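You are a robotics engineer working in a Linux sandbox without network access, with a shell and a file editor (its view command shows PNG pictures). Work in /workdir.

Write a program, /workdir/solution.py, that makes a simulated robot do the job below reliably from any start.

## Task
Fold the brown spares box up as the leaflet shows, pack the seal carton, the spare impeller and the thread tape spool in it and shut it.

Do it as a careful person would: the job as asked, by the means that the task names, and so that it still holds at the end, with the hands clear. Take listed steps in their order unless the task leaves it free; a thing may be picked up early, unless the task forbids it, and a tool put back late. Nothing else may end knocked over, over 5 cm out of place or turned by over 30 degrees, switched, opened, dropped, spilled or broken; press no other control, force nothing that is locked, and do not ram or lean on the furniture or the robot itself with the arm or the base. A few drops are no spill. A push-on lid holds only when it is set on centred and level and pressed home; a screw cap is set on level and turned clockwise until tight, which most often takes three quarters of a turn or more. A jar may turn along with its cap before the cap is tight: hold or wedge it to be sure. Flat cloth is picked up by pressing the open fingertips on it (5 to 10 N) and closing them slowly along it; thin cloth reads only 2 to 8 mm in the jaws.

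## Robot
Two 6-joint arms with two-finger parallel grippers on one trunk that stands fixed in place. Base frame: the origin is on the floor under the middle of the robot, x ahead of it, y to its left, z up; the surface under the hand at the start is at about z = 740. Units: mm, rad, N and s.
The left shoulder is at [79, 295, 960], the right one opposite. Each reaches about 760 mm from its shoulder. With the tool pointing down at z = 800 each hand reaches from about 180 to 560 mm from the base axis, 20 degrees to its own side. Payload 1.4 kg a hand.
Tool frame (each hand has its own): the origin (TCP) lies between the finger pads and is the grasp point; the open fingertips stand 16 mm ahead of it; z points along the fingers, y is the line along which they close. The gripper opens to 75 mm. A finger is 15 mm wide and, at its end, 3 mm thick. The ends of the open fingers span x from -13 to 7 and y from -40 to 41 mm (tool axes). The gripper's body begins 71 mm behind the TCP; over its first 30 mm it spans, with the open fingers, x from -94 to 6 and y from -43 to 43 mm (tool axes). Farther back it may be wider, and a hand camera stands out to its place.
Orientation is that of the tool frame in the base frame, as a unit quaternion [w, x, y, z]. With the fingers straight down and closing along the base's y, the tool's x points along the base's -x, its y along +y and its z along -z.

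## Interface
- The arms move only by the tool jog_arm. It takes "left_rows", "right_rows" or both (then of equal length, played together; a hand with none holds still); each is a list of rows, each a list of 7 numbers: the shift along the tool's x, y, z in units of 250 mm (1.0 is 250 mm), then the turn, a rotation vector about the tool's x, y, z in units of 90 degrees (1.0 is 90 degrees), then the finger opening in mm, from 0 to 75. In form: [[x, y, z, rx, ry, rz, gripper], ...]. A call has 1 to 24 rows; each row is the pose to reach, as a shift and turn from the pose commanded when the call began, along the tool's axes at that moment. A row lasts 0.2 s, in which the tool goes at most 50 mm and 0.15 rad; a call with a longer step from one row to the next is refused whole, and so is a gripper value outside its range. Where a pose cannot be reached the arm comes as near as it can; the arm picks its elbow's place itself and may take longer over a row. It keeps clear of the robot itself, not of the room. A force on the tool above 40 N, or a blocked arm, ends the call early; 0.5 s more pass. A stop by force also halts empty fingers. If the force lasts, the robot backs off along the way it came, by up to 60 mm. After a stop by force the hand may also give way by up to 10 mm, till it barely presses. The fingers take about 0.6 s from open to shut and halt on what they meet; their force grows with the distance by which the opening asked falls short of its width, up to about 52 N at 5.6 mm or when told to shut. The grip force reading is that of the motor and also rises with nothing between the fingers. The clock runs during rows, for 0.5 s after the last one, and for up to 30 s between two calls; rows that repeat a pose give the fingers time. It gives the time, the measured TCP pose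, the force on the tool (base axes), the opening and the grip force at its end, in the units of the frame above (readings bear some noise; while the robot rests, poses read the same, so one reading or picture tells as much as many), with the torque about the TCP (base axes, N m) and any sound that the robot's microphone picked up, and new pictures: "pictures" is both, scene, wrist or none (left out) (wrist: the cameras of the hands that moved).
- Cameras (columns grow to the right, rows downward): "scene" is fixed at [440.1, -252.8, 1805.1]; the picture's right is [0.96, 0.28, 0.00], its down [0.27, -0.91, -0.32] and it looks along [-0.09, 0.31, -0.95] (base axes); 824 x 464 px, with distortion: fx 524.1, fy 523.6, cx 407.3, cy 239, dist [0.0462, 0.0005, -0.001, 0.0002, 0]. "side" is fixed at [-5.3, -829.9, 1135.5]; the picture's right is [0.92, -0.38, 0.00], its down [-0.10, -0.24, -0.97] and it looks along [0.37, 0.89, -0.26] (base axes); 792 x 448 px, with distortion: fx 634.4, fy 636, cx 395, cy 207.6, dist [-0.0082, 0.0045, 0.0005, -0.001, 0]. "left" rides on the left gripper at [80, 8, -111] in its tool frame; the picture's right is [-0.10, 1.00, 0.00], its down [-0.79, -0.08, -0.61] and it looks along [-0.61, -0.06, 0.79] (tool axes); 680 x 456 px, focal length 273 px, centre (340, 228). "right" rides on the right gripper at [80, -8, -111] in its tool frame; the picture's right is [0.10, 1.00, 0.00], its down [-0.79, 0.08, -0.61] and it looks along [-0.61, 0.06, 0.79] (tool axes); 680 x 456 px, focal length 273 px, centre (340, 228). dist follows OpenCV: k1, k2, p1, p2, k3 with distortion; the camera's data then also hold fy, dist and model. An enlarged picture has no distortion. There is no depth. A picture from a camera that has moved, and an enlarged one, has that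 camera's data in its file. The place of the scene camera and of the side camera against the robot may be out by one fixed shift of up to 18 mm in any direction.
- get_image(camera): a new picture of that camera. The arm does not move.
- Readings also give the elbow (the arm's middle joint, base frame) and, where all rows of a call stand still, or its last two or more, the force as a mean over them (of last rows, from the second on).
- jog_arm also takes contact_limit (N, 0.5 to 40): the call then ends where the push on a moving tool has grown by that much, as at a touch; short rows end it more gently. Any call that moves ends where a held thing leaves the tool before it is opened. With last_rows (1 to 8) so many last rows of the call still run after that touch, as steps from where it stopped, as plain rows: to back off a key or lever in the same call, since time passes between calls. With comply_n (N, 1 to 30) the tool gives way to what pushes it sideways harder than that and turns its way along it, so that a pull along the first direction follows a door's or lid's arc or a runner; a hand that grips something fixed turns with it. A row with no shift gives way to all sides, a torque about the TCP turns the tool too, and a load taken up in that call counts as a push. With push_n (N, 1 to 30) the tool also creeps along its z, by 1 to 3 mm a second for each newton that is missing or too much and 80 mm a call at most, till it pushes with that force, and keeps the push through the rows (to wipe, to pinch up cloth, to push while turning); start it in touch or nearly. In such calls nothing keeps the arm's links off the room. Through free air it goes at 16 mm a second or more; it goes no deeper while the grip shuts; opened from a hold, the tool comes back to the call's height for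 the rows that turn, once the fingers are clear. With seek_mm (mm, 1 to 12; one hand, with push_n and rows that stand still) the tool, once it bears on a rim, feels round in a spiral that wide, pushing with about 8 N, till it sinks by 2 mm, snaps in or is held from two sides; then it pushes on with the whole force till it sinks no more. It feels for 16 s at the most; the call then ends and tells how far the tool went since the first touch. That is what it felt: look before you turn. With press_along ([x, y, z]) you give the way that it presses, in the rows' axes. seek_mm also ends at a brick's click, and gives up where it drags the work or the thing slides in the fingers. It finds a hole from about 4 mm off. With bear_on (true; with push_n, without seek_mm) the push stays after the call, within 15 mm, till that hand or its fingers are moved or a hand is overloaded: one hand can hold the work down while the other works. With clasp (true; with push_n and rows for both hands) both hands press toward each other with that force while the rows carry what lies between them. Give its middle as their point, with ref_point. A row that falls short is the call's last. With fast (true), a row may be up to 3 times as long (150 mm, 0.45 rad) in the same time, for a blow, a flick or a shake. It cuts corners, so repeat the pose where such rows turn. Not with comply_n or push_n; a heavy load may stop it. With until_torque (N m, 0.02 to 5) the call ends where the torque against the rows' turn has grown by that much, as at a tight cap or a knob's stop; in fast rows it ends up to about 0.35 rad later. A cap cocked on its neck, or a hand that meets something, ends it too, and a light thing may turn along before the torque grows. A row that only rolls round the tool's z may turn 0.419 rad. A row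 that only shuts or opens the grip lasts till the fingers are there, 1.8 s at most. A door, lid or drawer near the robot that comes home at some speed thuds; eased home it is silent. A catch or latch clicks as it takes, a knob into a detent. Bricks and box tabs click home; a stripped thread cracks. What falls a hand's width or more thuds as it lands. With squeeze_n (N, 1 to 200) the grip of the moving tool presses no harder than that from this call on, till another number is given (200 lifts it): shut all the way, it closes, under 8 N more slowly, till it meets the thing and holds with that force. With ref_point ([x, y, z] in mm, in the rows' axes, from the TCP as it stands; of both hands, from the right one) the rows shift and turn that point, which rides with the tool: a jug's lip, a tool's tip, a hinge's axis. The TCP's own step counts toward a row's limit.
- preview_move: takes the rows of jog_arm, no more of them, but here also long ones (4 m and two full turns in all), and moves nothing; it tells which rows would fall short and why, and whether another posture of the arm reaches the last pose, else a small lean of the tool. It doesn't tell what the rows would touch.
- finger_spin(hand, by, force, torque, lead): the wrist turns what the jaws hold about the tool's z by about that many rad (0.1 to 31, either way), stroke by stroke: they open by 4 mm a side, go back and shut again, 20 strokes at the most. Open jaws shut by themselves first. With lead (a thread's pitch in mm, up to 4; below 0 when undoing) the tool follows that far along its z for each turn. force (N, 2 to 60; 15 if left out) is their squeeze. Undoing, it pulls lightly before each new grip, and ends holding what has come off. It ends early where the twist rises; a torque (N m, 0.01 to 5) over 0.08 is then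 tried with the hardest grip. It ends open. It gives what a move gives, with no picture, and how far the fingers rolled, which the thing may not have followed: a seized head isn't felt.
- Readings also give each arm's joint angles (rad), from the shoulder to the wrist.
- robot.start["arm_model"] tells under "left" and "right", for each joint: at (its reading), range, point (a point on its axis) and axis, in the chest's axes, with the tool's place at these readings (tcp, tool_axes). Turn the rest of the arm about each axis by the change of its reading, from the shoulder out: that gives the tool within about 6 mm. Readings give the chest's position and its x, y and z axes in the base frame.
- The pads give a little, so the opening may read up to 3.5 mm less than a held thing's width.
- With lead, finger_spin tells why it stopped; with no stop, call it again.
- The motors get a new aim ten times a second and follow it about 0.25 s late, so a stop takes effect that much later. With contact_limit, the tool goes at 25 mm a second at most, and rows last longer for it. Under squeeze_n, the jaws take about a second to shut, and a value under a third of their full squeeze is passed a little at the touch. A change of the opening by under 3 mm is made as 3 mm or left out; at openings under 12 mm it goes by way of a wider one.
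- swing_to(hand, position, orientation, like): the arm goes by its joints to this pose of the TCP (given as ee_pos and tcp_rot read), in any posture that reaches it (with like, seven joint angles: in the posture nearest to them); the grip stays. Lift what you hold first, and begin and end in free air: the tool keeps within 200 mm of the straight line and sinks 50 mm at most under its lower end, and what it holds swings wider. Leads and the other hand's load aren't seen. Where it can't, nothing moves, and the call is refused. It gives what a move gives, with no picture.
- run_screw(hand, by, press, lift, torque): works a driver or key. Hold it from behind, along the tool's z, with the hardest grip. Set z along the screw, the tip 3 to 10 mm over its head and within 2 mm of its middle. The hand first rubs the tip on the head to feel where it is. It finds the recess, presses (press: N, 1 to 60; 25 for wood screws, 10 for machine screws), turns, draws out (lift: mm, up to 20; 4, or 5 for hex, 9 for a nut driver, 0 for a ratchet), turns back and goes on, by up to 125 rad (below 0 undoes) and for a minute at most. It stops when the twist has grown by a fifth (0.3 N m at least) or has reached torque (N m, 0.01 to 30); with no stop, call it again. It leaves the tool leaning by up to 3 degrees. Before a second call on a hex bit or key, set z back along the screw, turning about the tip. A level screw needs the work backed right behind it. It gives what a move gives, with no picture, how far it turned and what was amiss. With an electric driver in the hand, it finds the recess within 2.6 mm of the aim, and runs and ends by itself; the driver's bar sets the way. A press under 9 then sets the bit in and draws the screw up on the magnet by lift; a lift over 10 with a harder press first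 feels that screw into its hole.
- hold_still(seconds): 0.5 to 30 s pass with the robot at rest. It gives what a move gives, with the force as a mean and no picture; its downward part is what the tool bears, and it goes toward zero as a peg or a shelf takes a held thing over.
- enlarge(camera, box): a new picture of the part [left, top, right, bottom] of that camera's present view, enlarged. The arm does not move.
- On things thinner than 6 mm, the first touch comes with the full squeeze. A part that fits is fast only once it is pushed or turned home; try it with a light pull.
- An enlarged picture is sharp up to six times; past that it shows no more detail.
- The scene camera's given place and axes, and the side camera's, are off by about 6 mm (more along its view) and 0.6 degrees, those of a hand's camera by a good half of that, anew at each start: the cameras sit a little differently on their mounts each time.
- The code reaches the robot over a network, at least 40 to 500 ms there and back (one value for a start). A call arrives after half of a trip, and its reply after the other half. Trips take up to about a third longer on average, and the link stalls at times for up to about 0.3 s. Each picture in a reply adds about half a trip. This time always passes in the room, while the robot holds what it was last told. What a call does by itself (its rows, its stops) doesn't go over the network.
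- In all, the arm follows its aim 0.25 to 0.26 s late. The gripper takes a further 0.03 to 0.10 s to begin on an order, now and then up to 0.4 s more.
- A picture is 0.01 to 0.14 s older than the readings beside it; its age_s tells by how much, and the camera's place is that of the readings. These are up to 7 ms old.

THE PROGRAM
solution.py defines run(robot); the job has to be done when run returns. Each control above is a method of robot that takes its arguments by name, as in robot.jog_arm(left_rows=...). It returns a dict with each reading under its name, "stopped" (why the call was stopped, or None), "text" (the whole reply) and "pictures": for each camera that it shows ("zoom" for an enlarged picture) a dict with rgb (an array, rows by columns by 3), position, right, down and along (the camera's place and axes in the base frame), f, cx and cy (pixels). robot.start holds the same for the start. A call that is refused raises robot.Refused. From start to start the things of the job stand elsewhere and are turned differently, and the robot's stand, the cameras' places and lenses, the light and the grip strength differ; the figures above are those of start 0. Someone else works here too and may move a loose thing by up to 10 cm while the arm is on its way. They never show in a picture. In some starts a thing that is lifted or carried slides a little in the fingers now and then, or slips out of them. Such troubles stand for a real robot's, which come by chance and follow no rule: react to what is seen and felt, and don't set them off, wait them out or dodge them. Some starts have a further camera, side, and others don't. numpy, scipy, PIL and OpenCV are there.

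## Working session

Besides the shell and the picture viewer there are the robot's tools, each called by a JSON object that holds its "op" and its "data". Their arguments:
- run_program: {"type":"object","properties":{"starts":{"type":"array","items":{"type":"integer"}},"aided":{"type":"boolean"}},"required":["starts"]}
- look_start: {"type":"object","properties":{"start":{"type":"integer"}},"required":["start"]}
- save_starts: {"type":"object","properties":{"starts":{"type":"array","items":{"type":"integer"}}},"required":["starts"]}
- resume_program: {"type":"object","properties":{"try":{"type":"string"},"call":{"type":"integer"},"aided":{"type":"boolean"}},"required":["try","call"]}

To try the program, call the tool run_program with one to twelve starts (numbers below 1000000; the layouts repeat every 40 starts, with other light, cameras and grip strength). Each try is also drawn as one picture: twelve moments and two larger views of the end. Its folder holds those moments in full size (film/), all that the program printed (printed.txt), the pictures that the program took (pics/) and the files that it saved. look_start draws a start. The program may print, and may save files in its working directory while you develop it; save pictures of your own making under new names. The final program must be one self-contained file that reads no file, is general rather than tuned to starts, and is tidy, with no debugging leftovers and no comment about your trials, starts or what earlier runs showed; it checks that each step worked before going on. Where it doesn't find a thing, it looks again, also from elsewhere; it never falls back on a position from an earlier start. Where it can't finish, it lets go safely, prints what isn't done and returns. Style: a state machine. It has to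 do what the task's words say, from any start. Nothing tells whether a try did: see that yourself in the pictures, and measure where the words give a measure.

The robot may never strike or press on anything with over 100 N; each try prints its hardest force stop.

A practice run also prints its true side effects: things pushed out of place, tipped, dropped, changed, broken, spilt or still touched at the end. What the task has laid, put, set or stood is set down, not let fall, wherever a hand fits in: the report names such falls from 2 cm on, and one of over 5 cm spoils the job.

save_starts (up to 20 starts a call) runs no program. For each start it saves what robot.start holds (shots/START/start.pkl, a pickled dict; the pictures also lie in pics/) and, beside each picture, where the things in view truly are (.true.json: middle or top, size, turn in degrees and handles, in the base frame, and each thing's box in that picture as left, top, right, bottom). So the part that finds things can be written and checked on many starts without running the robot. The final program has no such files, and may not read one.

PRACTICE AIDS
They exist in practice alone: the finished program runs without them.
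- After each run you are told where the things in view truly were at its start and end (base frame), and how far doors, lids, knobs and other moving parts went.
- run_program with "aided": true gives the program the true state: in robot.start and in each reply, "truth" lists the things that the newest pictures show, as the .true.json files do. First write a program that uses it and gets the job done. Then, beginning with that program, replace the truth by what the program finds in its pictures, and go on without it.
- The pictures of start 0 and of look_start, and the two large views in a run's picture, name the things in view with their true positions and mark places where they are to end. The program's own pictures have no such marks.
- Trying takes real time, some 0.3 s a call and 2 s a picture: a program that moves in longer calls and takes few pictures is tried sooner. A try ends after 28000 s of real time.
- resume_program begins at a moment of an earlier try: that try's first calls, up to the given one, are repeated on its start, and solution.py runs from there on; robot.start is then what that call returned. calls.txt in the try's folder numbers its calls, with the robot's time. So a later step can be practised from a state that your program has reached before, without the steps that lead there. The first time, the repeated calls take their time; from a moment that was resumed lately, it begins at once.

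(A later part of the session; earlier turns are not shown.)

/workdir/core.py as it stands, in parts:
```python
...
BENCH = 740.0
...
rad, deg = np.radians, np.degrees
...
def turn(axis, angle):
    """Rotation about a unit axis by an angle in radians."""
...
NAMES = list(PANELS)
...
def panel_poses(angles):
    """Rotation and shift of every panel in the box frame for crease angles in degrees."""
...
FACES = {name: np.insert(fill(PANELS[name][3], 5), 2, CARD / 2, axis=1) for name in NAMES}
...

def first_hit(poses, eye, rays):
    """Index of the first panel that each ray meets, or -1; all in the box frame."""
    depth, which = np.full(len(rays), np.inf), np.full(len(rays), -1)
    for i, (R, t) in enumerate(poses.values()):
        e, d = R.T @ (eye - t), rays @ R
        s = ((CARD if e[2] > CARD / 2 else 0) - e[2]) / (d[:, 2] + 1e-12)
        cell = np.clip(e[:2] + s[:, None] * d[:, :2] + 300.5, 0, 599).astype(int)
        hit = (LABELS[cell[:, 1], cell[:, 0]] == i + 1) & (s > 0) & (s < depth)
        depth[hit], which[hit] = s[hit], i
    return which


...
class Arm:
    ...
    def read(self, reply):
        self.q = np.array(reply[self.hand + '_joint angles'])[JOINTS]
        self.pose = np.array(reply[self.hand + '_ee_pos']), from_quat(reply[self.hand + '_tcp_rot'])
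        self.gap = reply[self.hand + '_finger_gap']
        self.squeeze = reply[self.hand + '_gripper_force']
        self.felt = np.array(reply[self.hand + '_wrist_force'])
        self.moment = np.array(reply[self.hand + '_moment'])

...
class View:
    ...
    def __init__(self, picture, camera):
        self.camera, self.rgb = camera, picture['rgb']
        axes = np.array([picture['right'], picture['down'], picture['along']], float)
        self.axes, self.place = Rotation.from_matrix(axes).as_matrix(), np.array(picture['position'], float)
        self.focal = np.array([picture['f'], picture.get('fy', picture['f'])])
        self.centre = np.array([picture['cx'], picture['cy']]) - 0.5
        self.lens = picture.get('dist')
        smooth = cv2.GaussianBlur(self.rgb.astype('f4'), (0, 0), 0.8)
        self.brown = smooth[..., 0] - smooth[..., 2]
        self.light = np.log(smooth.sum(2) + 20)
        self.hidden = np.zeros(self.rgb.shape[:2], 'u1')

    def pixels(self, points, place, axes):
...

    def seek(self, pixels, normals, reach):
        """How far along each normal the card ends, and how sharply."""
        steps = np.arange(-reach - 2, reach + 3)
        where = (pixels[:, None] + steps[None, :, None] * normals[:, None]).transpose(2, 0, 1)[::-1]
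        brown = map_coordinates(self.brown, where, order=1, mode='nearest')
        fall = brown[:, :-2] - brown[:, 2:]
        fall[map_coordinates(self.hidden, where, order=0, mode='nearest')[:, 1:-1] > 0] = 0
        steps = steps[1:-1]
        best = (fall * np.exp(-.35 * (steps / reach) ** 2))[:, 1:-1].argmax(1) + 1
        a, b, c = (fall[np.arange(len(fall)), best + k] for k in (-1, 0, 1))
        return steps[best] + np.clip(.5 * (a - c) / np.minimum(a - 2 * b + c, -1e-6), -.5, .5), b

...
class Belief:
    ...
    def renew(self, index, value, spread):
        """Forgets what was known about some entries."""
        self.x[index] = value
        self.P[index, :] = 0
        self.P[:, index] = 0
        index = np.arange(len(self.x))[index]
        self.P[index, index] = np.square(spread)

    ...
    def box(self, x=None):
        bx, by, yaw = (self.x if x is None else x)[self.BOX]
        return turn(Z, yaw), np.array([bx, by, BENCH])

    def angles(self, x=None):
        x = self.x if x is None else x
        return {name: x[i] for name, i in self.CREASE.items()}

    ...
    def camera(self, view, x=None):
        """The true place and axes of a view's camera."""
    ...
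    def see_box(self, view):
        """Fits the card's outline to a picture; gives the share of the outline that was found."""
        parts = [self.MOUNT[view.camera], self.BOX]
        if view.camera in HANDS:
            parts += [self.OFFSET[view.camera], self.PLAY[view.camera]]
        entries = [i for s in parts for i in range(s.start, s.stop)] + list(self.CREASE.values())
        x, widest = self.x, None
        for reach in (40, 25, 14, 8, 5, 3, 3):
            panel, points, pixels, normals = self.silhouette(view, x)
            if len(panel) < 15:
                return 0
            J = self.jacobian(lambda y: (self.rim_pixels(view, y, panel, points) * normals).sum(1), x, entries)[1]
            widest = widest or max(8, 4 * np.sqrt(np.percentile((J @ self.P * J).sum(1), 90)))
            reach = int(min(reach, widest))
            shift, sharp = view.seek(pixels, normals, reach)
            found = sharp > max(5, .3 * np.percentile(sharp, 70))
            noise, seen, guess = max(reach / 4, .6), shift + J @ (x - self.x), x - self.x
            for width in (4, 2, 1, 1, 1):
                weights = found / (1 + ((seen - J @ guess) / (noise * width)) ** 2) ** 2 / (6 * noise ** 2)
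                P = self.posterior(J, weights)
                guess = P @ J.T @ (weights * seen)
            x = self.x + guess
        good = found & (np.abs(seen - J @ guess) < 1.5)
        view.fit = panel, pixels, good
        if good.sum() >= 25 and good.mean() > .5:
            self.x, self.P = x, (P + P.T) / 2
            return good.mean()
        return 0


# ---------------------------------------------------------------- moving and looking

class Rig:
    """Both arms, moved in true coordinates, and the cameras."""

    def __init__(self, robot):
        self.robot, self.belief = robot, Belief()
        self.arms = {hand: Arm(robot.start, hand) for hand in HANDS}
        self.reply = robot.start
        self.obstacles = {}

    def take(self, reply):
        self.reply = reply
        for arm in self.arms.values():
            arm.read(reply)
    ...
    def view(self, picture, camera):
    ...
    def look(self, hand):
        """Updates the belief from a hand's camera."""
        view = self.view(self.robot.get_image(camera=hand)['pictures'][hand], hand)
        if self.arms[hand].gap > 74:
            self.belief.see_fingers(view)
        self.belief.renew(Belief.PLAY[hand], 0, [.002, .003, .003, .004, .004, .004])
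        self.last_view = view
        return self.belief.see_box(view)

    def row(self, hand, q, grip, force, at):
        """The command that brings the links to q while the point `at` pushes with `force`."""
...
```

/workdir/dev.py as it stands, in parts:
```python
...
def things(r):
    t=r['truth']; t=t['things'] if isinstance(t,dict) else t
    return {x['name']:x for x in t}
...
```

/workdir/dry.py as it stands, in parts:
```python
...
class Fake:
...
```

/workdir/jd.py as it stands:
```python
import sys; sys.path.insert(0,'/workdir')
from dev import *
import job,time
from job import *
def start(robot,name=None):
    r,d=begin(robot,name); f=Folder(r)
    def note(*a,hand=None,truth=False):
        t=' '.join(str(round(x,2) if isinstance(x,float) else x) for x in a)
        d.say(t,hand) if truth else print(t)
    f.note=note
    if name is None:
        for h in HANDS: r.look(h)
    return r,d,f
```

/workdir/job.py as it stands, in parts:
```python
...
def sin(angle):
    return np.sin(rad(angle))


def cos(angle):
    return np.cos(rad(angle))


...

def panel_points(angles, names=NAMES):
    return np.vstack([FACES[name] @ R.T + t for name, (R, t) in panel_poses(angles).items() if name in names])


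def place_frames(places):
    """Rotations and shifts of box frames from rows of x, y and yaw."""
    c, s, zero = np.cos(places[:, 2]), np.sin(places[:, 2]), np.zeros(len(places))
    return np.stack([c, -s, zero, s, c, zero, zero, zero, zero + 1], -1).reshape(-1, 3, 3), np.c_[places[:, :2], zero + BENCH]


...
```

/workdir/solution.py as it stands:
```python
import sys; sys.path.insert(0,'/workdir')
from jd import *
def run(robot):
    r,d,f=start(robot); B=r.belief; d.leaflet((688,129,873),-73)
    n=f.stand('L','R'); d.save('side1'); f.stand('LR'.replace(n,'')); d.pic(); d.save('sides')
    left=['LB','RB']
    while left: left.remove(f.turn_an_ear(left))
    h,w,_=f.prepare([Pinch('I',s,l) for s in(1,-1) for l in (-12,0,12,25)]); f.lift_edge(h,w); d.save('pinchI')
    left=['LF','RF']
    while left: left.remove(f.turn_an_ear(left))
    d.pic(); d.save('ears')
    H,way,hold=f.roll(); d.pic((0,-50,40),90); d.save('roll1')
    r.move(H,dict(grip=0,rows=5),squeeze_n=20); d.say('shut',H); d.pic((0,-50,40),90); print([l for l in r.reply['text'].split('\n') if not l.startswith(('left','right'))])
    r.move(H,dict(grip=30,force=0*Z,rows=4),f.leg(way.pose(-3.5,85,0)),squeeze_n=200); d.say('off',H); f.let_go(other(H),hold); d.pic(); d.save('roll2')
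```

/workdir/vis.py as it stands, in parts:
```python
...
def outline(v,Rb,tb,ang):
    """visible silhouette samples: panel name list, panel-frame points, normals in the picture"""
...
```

```bash
cd /workdir && head -32 runs/042_start10/printed.txt | cut -c1-200; ls runs/042_start10/pics | head -50 | tr '\n' ' '
```

```text
plan left ('R', -1, 25, 0) None
pinched -3.0 2 [61.0, 49.0, 45.2] {'R': 6.3} [393, -15] 45.0
 seen {'R': '7+-1.9'} fit 0.97 {} [391, -17] 45.0
pinched -3.0 2 [59.2, 53.6, 51.0, 50.0] {'R': 51.8} [393, -16] 45.0
 seen {'R': '25+-1.5'} fit 0.99 {'R': 24.2} [391, -18] 45.0
 swung {'RB': -13.0, 'R': 144.2, 'RF': -12.9} [389, -21] 43.0 [50.5 -0.6 25.6] F[0.9 2.5 8.5] g3.2/51.6
 held [-1.   0.9 -0.7] {'RB': -27.8, 'R': 148.1, 'RF': -27.8} [390, -21] 43.0 [48.4 -1.2 22.8] F[-0.7  1.   7.7] g2.0/51.8
 seen {'R': '90+-3.0'} fit 0.90 {'RB': -13.3, 'R': 88.3, 'RF': -13.3} [393, -16] 45.0
SAVE side1 call 59
slide left ('base', 25, 0, 0) [420.  20.] 40.0
slid 0 [420.  20.] 40.0 {} [412, 8] 43.0
plan left ('L', 1, 12, 0) None
pinched -3.0 2 [57.0, 51.8, 50.8, 50.0] {'L': 45.5} [410, 6] 43.0
 seen {'L': '21+-2.4'} fit 0.92 {'L': 21.4} [412, 8] 43.0
 swung {'LB': -6.7, 'LF': -6.7, 'L': 140.7} [417, 13] 44.0 [-49.5   1.5  26.3] F[-1.2  3.4  8.2] g4.0/21.2
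 held [ 1.3 -1.  -0.3] {'LB': -21.3, 'LF': -21.1, 'L': 145.6} [417, 13] 44.0 [-47.9   1.6  23.1] F[-0.8  1.5  6.5] g2.8/15.0
 seen {'L': '90+-3.0'} fit 0.00 {'LB': -8.8, 'LF': -8.7, 'L': 86.6} [412, 7] 43.0
SAVE sides call 108
slide left ('base', 25, 90, 0) [420.  20.] 30.0
slid 0 [420.  20.] 30.0 {} [417, 9] 43.0
plan left ('RB', 1, 0) ('I', -150, 120, 0)
 seen {'RB': '88+-3.0', 'R': '89+-3.0'} fit 0.00 {'RB': 74.5, 'R': 77.2} [420, 2] 46.0
slide left ('base', 25, 90, 0) [420.  20.] 10.0
slid 0 [420.  20.] 10.0 {} [420, 1] 46.0
plan left ('LB', -1, 0) ('I', -150, 210, 0)
 seen {'LB': '88+-3.0', 'L': '90+-3.0'} fit 0.00 {} [420, 1] 46.0
plan right ('I', 1, 25, 0) None
pinched -3.0 2 [46.2, 45.4] {'LF': -11.1, 'L': 110.0, 'T': 1.7} [423, -7] 45.0
 seen {'I': '18+-8.0'} fit 0.00 {'LF': -8.5, 'L': 86.5} [422, -5] 45.0
SAVE pinchI call 188
plan right ('LF', 1, 0) ('lid', 150, 180, 0)
 seen {'LF': '88+-3.0', 'L': '90+-3.0'} fit 0.00 {'R': 82.9, 'RF': 9.1, 'I': 1.0} [340, 1] 116.0
000_left.json 000_left.png 000_right.json 000_right.png 000_scene.json 000_scene.png 000_side.json 000_side.png 001_scene.json 001_scene.png 002_side.json 002_side.png 003_left.json 003_left.png 004_right.json 004_right.png 008_left.json 008_left.png 021_scene.json 021_scene.png 022_side.json 022_side.png 025_left.json 025_left.png 026_scene.json 026_scene.png 027_side.json 027_side.png 029_left.json 029_left.png 044_scene.json 044_scene.png 045_side.json 045_side.png 048_left.json 048_left.png 049_scene.json 049_scene.png 050_side.json 050_side.png 052_left.json 052_left.png 059_scene.json 059_scene.png 060_side.json 060_side.png 063_scene.json 063_scene.png 064_side.json 064_side.png 
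```

```bash
cd /workdir
python - <<'E'
import cv2,numpy as np
ims=[]
for n in range(0,40,2):
    i=cv2.imread(f'/workdir/shots/{n}/pics/000_scene.png'); i=cv2.resize(i,(390,220),interpolation=cv2.INTER_AREA); cv2.putText(i,str(n),(3,14),0,.5,(0,255,255)); ims.append(i)
cv2.imwrite('/workdir/m.png',np.vstack([np.hstack(ims[i:i+4]) for i in range(0,20,4)]))
E
```

```text
(no output)
```

View /workdir/m.png

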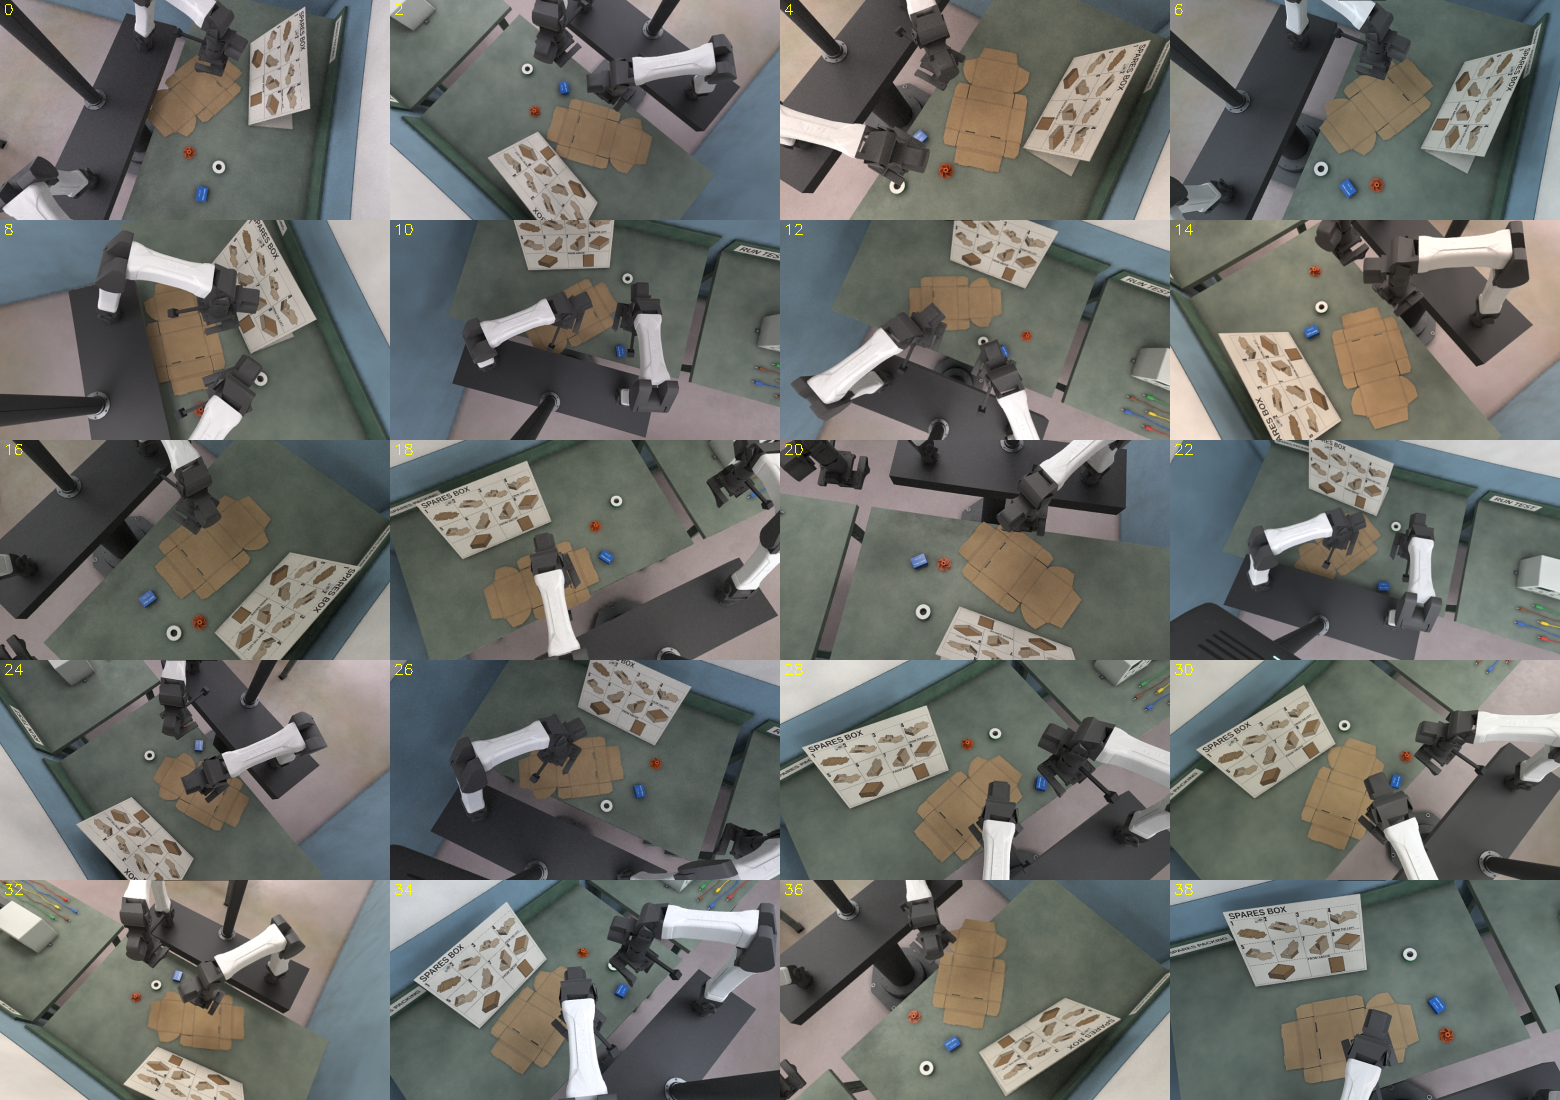

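```bash
cd /workdir && cat > t2.py <<'E'
from dry import *
from jd import *
np.set_printoptions(precision=2)
S={}
for n in range(40):
    F=Fake(n); r=Rig(F); th=things(F.start); b=th['brown spares box']; Rb=turn(Z,rad(b['yaw'])); tb=np.array([*b['centre'][:2],740])
    for cam in('scene','left','right'):
        v=r.view(F.start['pictures'][cam],cam); L=np.log(cv2.GaussianBlur(v.rgb.astype('f4'),(0,0),1)+6)
        def samp(name,P):
            px=v.pixels(P,v.place,v.axes).round().astype(int); H,W=v.hidden.shape; ok=(px>=0).all(1)&(px[:,0]<W)&(px[:,1]<H)&((P-v.place)@v.axes[2]>50); px=px[ok]; px=px[v.hidden[px[:,1],px[:,0]]==0]
            if len(px)>.3*len(P): c=np.median(L[px[:,1],px[:,0]],0); S.setdefault((cam!='scene',name),[]).append([c[0]-c[1],c[2]-c[1],c[1]])
        samp('card',FACES['base']@Rb.T+tb)
        ring=np.array([(np.cos(a),np.sin(a),0) for a in np.arange(0,6.28,.2)])
        if cam=='scene':
          for k,rr in(('seal carton',12),('spare impeller',12),('thread tape spool',19)):
            if k in th: c=np.array(th[k]['centre']); samp(k,c+ring*rr+[0,0,6]); samp('bench',c*[1,1,0]+[0,0,740]+ring*55)
        else:
            for k in('seal carton','spare impeller'):
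                if k in th: samp('bench',np.array(th[k]['centre'])*[1,1,0]+[0,0,740]+ring*55)
for k,v in sorted(S.items()): v=np.array(v); print(k,len(v),'r-g',np.percentile(v[:,0],[0,5,50,95,100]),'b-g',np.percentile(v[:,1],[0,5,50,95,100]),'G',np.exp(np.percentile(v[:,2],[0,50,100])).round())
E
python t2.py; python -c "
import json
for t in json.load(open('/workdir/shots/10/pics/000_scene.true.json'))['things']:
    if 'brown' not in t['name'] or t['name']=='brown spares box': print(t)
"; cat summ.py | head -13
```

```text
(False, 'bench') 110 r-g [-0.13 -0.11 -0.06 -0.01  0.13] b-g [-0.15 -0.13 -0.09 -0.04 -0.03] G [ 83. 116. 146.]
(False, 'card') 31 r-g [0.01 0.13 0.19 0.23 0.24] b-g [-0.32 -0.32 -0.27 -0.23  0.  ] G [ 82. 120. 143.]
(False, 'seal carton') 32 r-g [-0.77 -0.68 -0.44 -0.13 -0.11] b-g [-0.03  0.12  0.5   0.59  0.61] G [ 75. 106. 172.]
(False, 'spare impeller') 31 r-g [-0.02  0.01  0.63  0.82  0.84] b-g [-0.75 -0.73 -0.41 -0.1  -0.09] G [ 52.  81. 120.]
(False, 'thread tape spool') 36 r-g [-0.16 -0.12 -0.05  0.03  0.04] b-g [-0.14 -0.13 -0.07  0.    0.01] G [ 75. 125. 248.]
(True, 'bench') 133 r-g [-0.24 -0.13 -0.07 -0.    0.16] b-g [-0.2  -0.15 -0.08 -0.02  0.13] G [ 72. 116. 159.]
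(True, 'card') 71 r-g [0.1  0.13 0.17 0.24 0.34] b-g [-0.36 -0.32 -0.27 -0.22 -0.2 ] G [ 90. 125. 166.]
{'name': 'brown spares box', 'centre': [392.0, -16.0, 741.0], 'size': [173.0, 133.0, 3.0], 'yaw': 45.0, 'tilt': 0, 'foot_top_z': [740.0, 743.0], 'box': [387, 151, 444, 239]}
{'name': 'seal carton', 'centre': [253.0, -260.0, 752.0], 'size': [55.0, 40.0, 24.0], 'yaw': 23.0, 'tilt': 0, 'foot_top_z': [740.0, 764.0], 'box': [476, 264, 497, 289]}
{'name': 'spare impeller', 'centre': [469.0, -253.0, 751.0], 'size': [52.0, 52.0, 22.0], 'yaw': -74.0, 'tilt': 0, 'foot_top_z': [740.0, 762.0]}
{'name': 'thread tape spool', 'centre': [620.0, -203.0, 749.0], 'size': [54.0, 54.0, 18.0], 'yaw': -129.0, 'tilt': 0, 'foot_top_z': [740.0, 758.0], 'box': [489, 112, 514, 136]}
import json,pickle,glob,sys
import numpy as np
for s in range(40):
    try: t=json.load(open(f'shots/{s}/pics/000_scene.true.json'))
    except: continue
    d={x['name']:x for x in t['things']}
    st=pickle.load(open(f'shots/{s}/start.pkl','rb'))
    b=d['brown spares box']
    print(s,'box',b['centre'],b['size'],b['yaw'],'| in',d['brown spares box inside']['size'],'|',[(n[:4],d[n]['centre'],d[n]['size'],d[n]['yaw']) for n in ['seal carton','spare impeller','thread tape spool'] if n in d], list(st['pictures']), [n for n in d if not n.startswith('brown') and n not in ['seal carton','spare impeller','thread tape spool']])
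st=pickle.load(open(f'shots/0/start.pkl','rb'))
for k,v in st.items():
    if k!='pictures': print(k,v)
print({k:(v if k!='rgb' else v.shape) for k,v in st['pictures']['scene'].items()})
```

```bash
cd /workdir && python - <<'E'
s=open('core.py').read()
s=s.replace('''        self.light = np.log(smooth.sum(2) + 20)
''','''        tint = np.log(smooth + 6)
        self.red, self.light, self.blue = tint[..., 0] - tint[..., 1], tint[..., 1], tint[..., 2] - tint[..., 1]
        self.card = np.where(self.red < .45, np.clip((self.red - self.blue - .26) / .08, -1, 1), -1)
''')
s=s.replace('''    def seek(self, pixels''','''    def on_plane(self, pixels, height, place, axes):
        """Where the rays through these pixels meet a level plane."""
        ab = (np.asarray(pixels, float) - self.centre) / self.focal
        if self.lens is not None:
            ab = ab / (1 + self.lens[0] * (ab ** 2).sum(-1, keepdims=True) / (1 + 2 * self.lens[0] * (ab ** 2).sum(-1, keepdims=True)))
        rays = ab @ axes[:2] + axes[2]
        return place + rays * (height - place[2]) / np.minimum(rays[..., 2:], -1e-3)

    def match(self, evidence, inside, outside, near, reach, steps, place, axes):
        """The place (x, y, yaw) within reach of `near` at which points inside and outside a thing best suit a picture of evidence."""
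        evidence = np.pad(np.where(self.hidden, 0, evidence), 1)
        points, signs = np.vstack([inside, outside]), np.r_[np.ones(len(inside)), -np.ones(len(outside))]
        for step in steps:
            shifts = np.stack(np.meshgrid(*[np.arange(-r, r + 1, step) for r in reach[:2]], 0), -1).reshape(-1, 1, 3) + [*near[:2], BENCH]
            yaws, scores = near[2] + np.arange(-reach[2], reach[2] + 1e-3, step / 150), []
            for yaw in yaws:
                u, v = np.clip(self.pixels(points @ turn(Z, yaw).T + shifts, place, axes) + 1.5, 0, np.array(evidence.shape[::-1]) - 1).astype(int).T
                scores.append(signs @ evidence[v, u] / len(signs))
            i, j = np.unravel_index(np.argmax(scores), np.shape(scores))
            near, reach = np.array([*shifts[j, 0, :2], yaws[i]]), (step, step, step / 150)
        return near, scores[i][j]

    def seek(self, pixels''')
s=s.replace("if good.sum() >= 25 and good.mean() > .5:","if good.sum() >= 25 and good.mean() > .68:")
s=s.replace('''            return good.mean()
        return 0
''','''            return good.mean()
        return 0

    def find_box(self, view, shift, angle):
        """Searches a picture for the box within a shift and an angle of where it was, then fits its outline."""
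        (Rb, tb), (place, axes), poses = self.box(), self.camera(view), panel_poses(self.angles())
        eye, ground = Rb.T @ (place - tb), np.insert(np.moveaxis(np.mgrid[-220:221:11., -260:361:11.], 0, -1), 2, 0, -1)
        covered = (first_hit(poses, eye, ground.reshape(-1, 3) - eye) >= 0).reshape(ground.shape[:2])
        outside = ground[(cv2.dilate(covered.astype('u1'), np.ones((3, 3))) > 0) & ~covered]
        inside = panel_points(self.angles())
        best, _ = view.match(view.card, inside[::len(inside) // 170], outside, self.x[self.BOX], (shift, shift, rad(angle)), (14, 3), place, axes)
        before = self.x.copy(), self.P.copy()
        self.renew(self.BOX, best, [8, 8, rad(2.5)])
        found = self.see_box(view)
        if not found:
            self.x, self.P = before
        return found
''')
s=s.replace('''def first_hit(poses''','''def panel_points(angles, names=NAMES):
    return np.vstack([FACES[name] @ R.T + t for name, (R, t) in panel_poses(angles).items() if name in names])


def first_hit(poses''')
s=s.replace('''        return self.belief.see_box(view)

''','''        return self.belief.see_box(view) or self.belief.find_box(view, 112, 38)

    def overview(self):
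        return self.view(self.robot.get_image(camera='scene')['pictures']['scene'], 'scene')

''')
open('core.py','w').write(s)
s=open('job.py').read()
a=s.index("def panel_points"); b=s.index("def place_frames"); s=s[:a]+s[b:]
open('job.py','w').write(s)
E
cat > t2.py <<'E'
from dry import *
from jd import *
import time
for n in range(40):
    F=Fake(n); r=Rig(F); th=things(F.start); b=th['brown spares box']; B=r.belief
    v=r.view(F.start['pictures']['scene'],'scene'); t=time.time()
    m=((v.card>.5)&(v.hidden==0)).astype('u1'); m=cv2.morphologyEx(m,cv2.MORPH_OPEN,np.ones((7,7)))
    P=v.on_plane(np.argwhere(m)[:,::-1],740,v.place,v.axes); P=P[(P[:,0]>120)&(P[:,0]<750)&(abs(P[:,1])<600)]; c=np.median(P,0)
    B.x[B.BOX]=[*c[:2],0]; f=B.find_box(v,168,180); e=B.x[B.BOX]-[*b['centre'][:2],rad(b['yaw'])]; e[2]=(deg(e[2])+180)%360-180
    print(n,f'{f:.2f}',e.round(),f'{time.time()-t:.1f}s',end=' | ')
E
python t2.py
```

```text
0 0.90 [ 1. -2.  0.] 1.6s | 1 1.00 [-7. 15. -0.] 1.6s | 2 1.00 [ 5. 14. -0.] 1.5s | 3 0.99 [31.  7. -1.] 1.6s | 4 1.00 [ 2.  4. -0.] 1.4s | 5 0.99 [ -0. -21.  -0.] 1.6s | 6 1.00 [-0. -2. -1.] 1.7s | 7 0.99 [ -5. -12.   1.] 1.6s | 8 0.73 [-1. -7. -0.] 1.6s | 9 0.99 [-3. -1.  0.] 1.5s | 10 0.96 [  8. -10.  -0.] 1.4s | 11 0.00 [ -6. -82.   1.] 1.4s | 12 1.00 [ 2. 26. -1.] 1.4s | 13 0.00 [-11. -85. -13.] 1.5s | 14 1.00 [ 5. -9.  1.] 1.5s | 15 0.97 [10. 10. -1.] 1.4s | 16 1.00 [  1. -17.   0.] 1.6s | 17 0.00 [ 14. -46.  -6.] 1.5s | 18 1.00 [10. -6. -0.] 1.4s | 19 1.00 [-18.  -9.  -1.] 1.5s | 20 0.99 [  3. -17.  -1.] 1.6s | 21 0.97 [-1.  5.  0.] 1.6s | 22 0.71 [-7. -1. -0.] 1.7s | 23 0.96 [28. -6. -0.] 1.6s | 24 1.00 [-9. -5.  0.] 1.7s | 25 0.00 [47. 37. 23.] 1.6s | 26 0.99 [  1. -13.  -0.] 1.6s | 27 1.00 [-15.   5.   1.] 1.5s | 28 1.00 [-17.  15.   0.]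 1.5s | 29 1.00 [  3. -14.  -0.] 1.4s | 30 0.92 [11. 17.  0.] 1.5s | 31 0.96 [-6. 21. -1.] 1.4s | 32 0.98 [ -1. -10.  -0.] 1.6s | 33 1.00 [20.  4.  1.] 1.4s | 34 0.97 [-3. -2.  0.] 1.5s | 35 0.96 [ 1. -3.  0.] 1.2s | 36 1.00 [ 2. -1.  0.] 1.6s | 37 0.00 [  52. -106.  -27.] 1.5s | 38 0.98 [  1. -14.  -1.] 1.4s | 39 0.99 [  9. -24.  -0.] 1.5s | 
```

```bash
cd /workdir && cat > sv.py <<'E'
from core import *

LEAFLET = np.array([(x, 192 * t, 265 * t) for x in range(-210, 211, 14) for t in np.linspace(0, 1, 24)])


def bench_colour(view, belief):
    """Redness, blueness and brightness of the bench round the box."""
    ring = np.array([(r * np.cos(a), r * np.sin(a), 0) for r in (190, 240, 290) for a in np.arange(0, 6.28, .05)]) + belief.box()[1]
    u, v = np.clip(view.pixels(ring, *belief.camera(view)), 0, np.array(view.red.shape[::-1]) - 1).astype(int).T
    colours = np.c_[view.red[v, u], view.blue[v, u], view.light[v, u]][(view.hidden[v, u] == 0) & (view.card[v, u] < 0)]
    greenest = np.argsort(colours[:, 0] + colours[:, 1])
    return np.median(colours[greenest[:len(greenest) // 2]], 0)


def find_edge(view, belief, colour):
    """The x of the bench's front edge."""
    xs = np.arange(40, 500, 3.)
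    ground = np.stack(np.meshgrid(xs, np.arange(-300, 400, 8.), BENCH), -1)[:, :, 0]
    where = view.pixels(ground, *belief.camera(view)).transpose(2, 0, 1)[::-1]
    alike = (np.hypot(view.red - colour[0], view.blue - colour[1]) < .065) & (abs(view.light - colour[2]) < .6)
    evidence = np.where((view.card > 0) | (view.hidden > 0), 0, 2. * alike - 1)
    profile = map_coordinates(evidence, where, order=0).mean(0)
    return xs[np.argmax(np.cumsum(profile[::-1])[::-1])]


def find_leaflet(view, belief, colour):
    """Points on the leaflet, which leans back from its foot."""
    evidence = np.clip((view.light - colour[2] - .22) / .1, -1, 1) * (view.card < 0)
    rim = [(x, 192 * t, 265 * t) for x in (-232, 232) for t in np.linspace(0, 1, 12)] + [(x, -20, 0) for x in range(-210, 211, 14)]
    place, score = view.match(evidence, LEAFLET[::7], rim, np.array([640, 150, -np.pi / 2]), (200, 360, rad(48)), (20, 5), *belief.camera(view))
    return LEAFLET @ turn(Z, place[2]).T + [*place[:2], BENCH], place, score
E
cat > t2.py <<'E'
from dry import *
from jd import *
from sv import *
import time
ims=[];out={}
for n in range(40):
    F=Fake(n); r=Rig(F); th=things(F.start); b=th['brown spares box']; B=r.belief
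    v=r.view(F.start['pictures']['scene'],'scene'); t=time.time()
    B.renew(B.BOX,[*b['centre'][:2],rad(b['yaw'])],[1,1,.01]); B.see_box(v)
    c=bench_colour(v,B); e=find_edge(v,B,c); L,p,sc=find_leaflet(v,B,c); out[n]=(e,L)
    print(n,int(e),p[:2].astype(int),int(deg(p[2])),f'{sc:.2f}',end=' | ')
    im=v.rgb[...,::-1].copy()
    for P,col in((L[::3],(0,0,255)),(np.array([(e,y,740) for y in range(-400,500,8)]),(0,255,255))):
        for u in v.pixels(P,*B.camera(v)): cv2.circle(im,(int(u[0]),int(u[1])),2,col,-1)
    im=cv2.resize(im,(260,146),interpolation=cv2.INTER_AREA); cv2.putText(im,str(n),(3,14),0,.5,(0,255,255)); ims.append(im)
ims+=[0*im]*2
cv2.imwrite('m.png',np.vstack([np.hstack(ims[i:i+6]) for i in range(0,42,6)])); pickle.dump(out,open('state/env.pkl','wb'))
E
time python t2.py
```

```text
0 196 [530 320] -80 0.58 | 1 247 [655  60] -73 0.62 | 2 250 [670 100] -97 0.57 | 3 202 [660 305] -88 0.39 | 4 298 [710 290] -92 0.57 | 5 250 [675 110] -92 0.55 | 6 250 [655 275] -92 0.56 | 7 298 [690 135] -78 0.55 | 8 157 [435 -80] -80 0.38 | 9 298 [710  80] -82 0.61 | 10 199 [600 105] -71 0.63 | 11 196 [585 200] -90 0.52 | 12 247 [725  70] -86 0.64 | 13 196 [655  55] -80 0.59 | 14 250 [660  60] -88 0.58 | 15 247 [620 230] -73 0.63 | 16 250 [715 175] -94 0.58 | 17 298 [690 320] -84 0.64 | 18 298 [655 380] -90 0.66 | 19 247 [715 160] -94 0.61 | 20 250 [635 100] -99 0.52 | 21 199 [610 270] -92 0.64 | 22 175 [605 105] -95 0.62 | 23 247 [720 225] -92 0.58 | 24 199 [660 215] -78 0.59 | 25 199 [575 190] -92 0.61 | 26 247 [675 -25] -97 0.64 | 27 199 [600 170] -88 0.65 | 28 298 [670 235] -95 0.62 | 29 298 [730 180] -82 0.63 | 30 349 [760 210] -97 0.62 | 31 352 [780 140] -92 0.68 | 32 151 [580 205] -76 0.58 | 33 202 [645  85] -82 0.53 | 34 247 [680 135] -80 0.67 | 35 250 [715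 250] -88 0.64 | 36 346 [765 185] -103 0.59 | 37 247 [655  55] -80 0.59 | 38 250 [690 215] -99 0.60 | 39 295 [750 210] -92 0.62 | 
real	0m10.081s
user	0m16.130s
sys	0m0.482s
```

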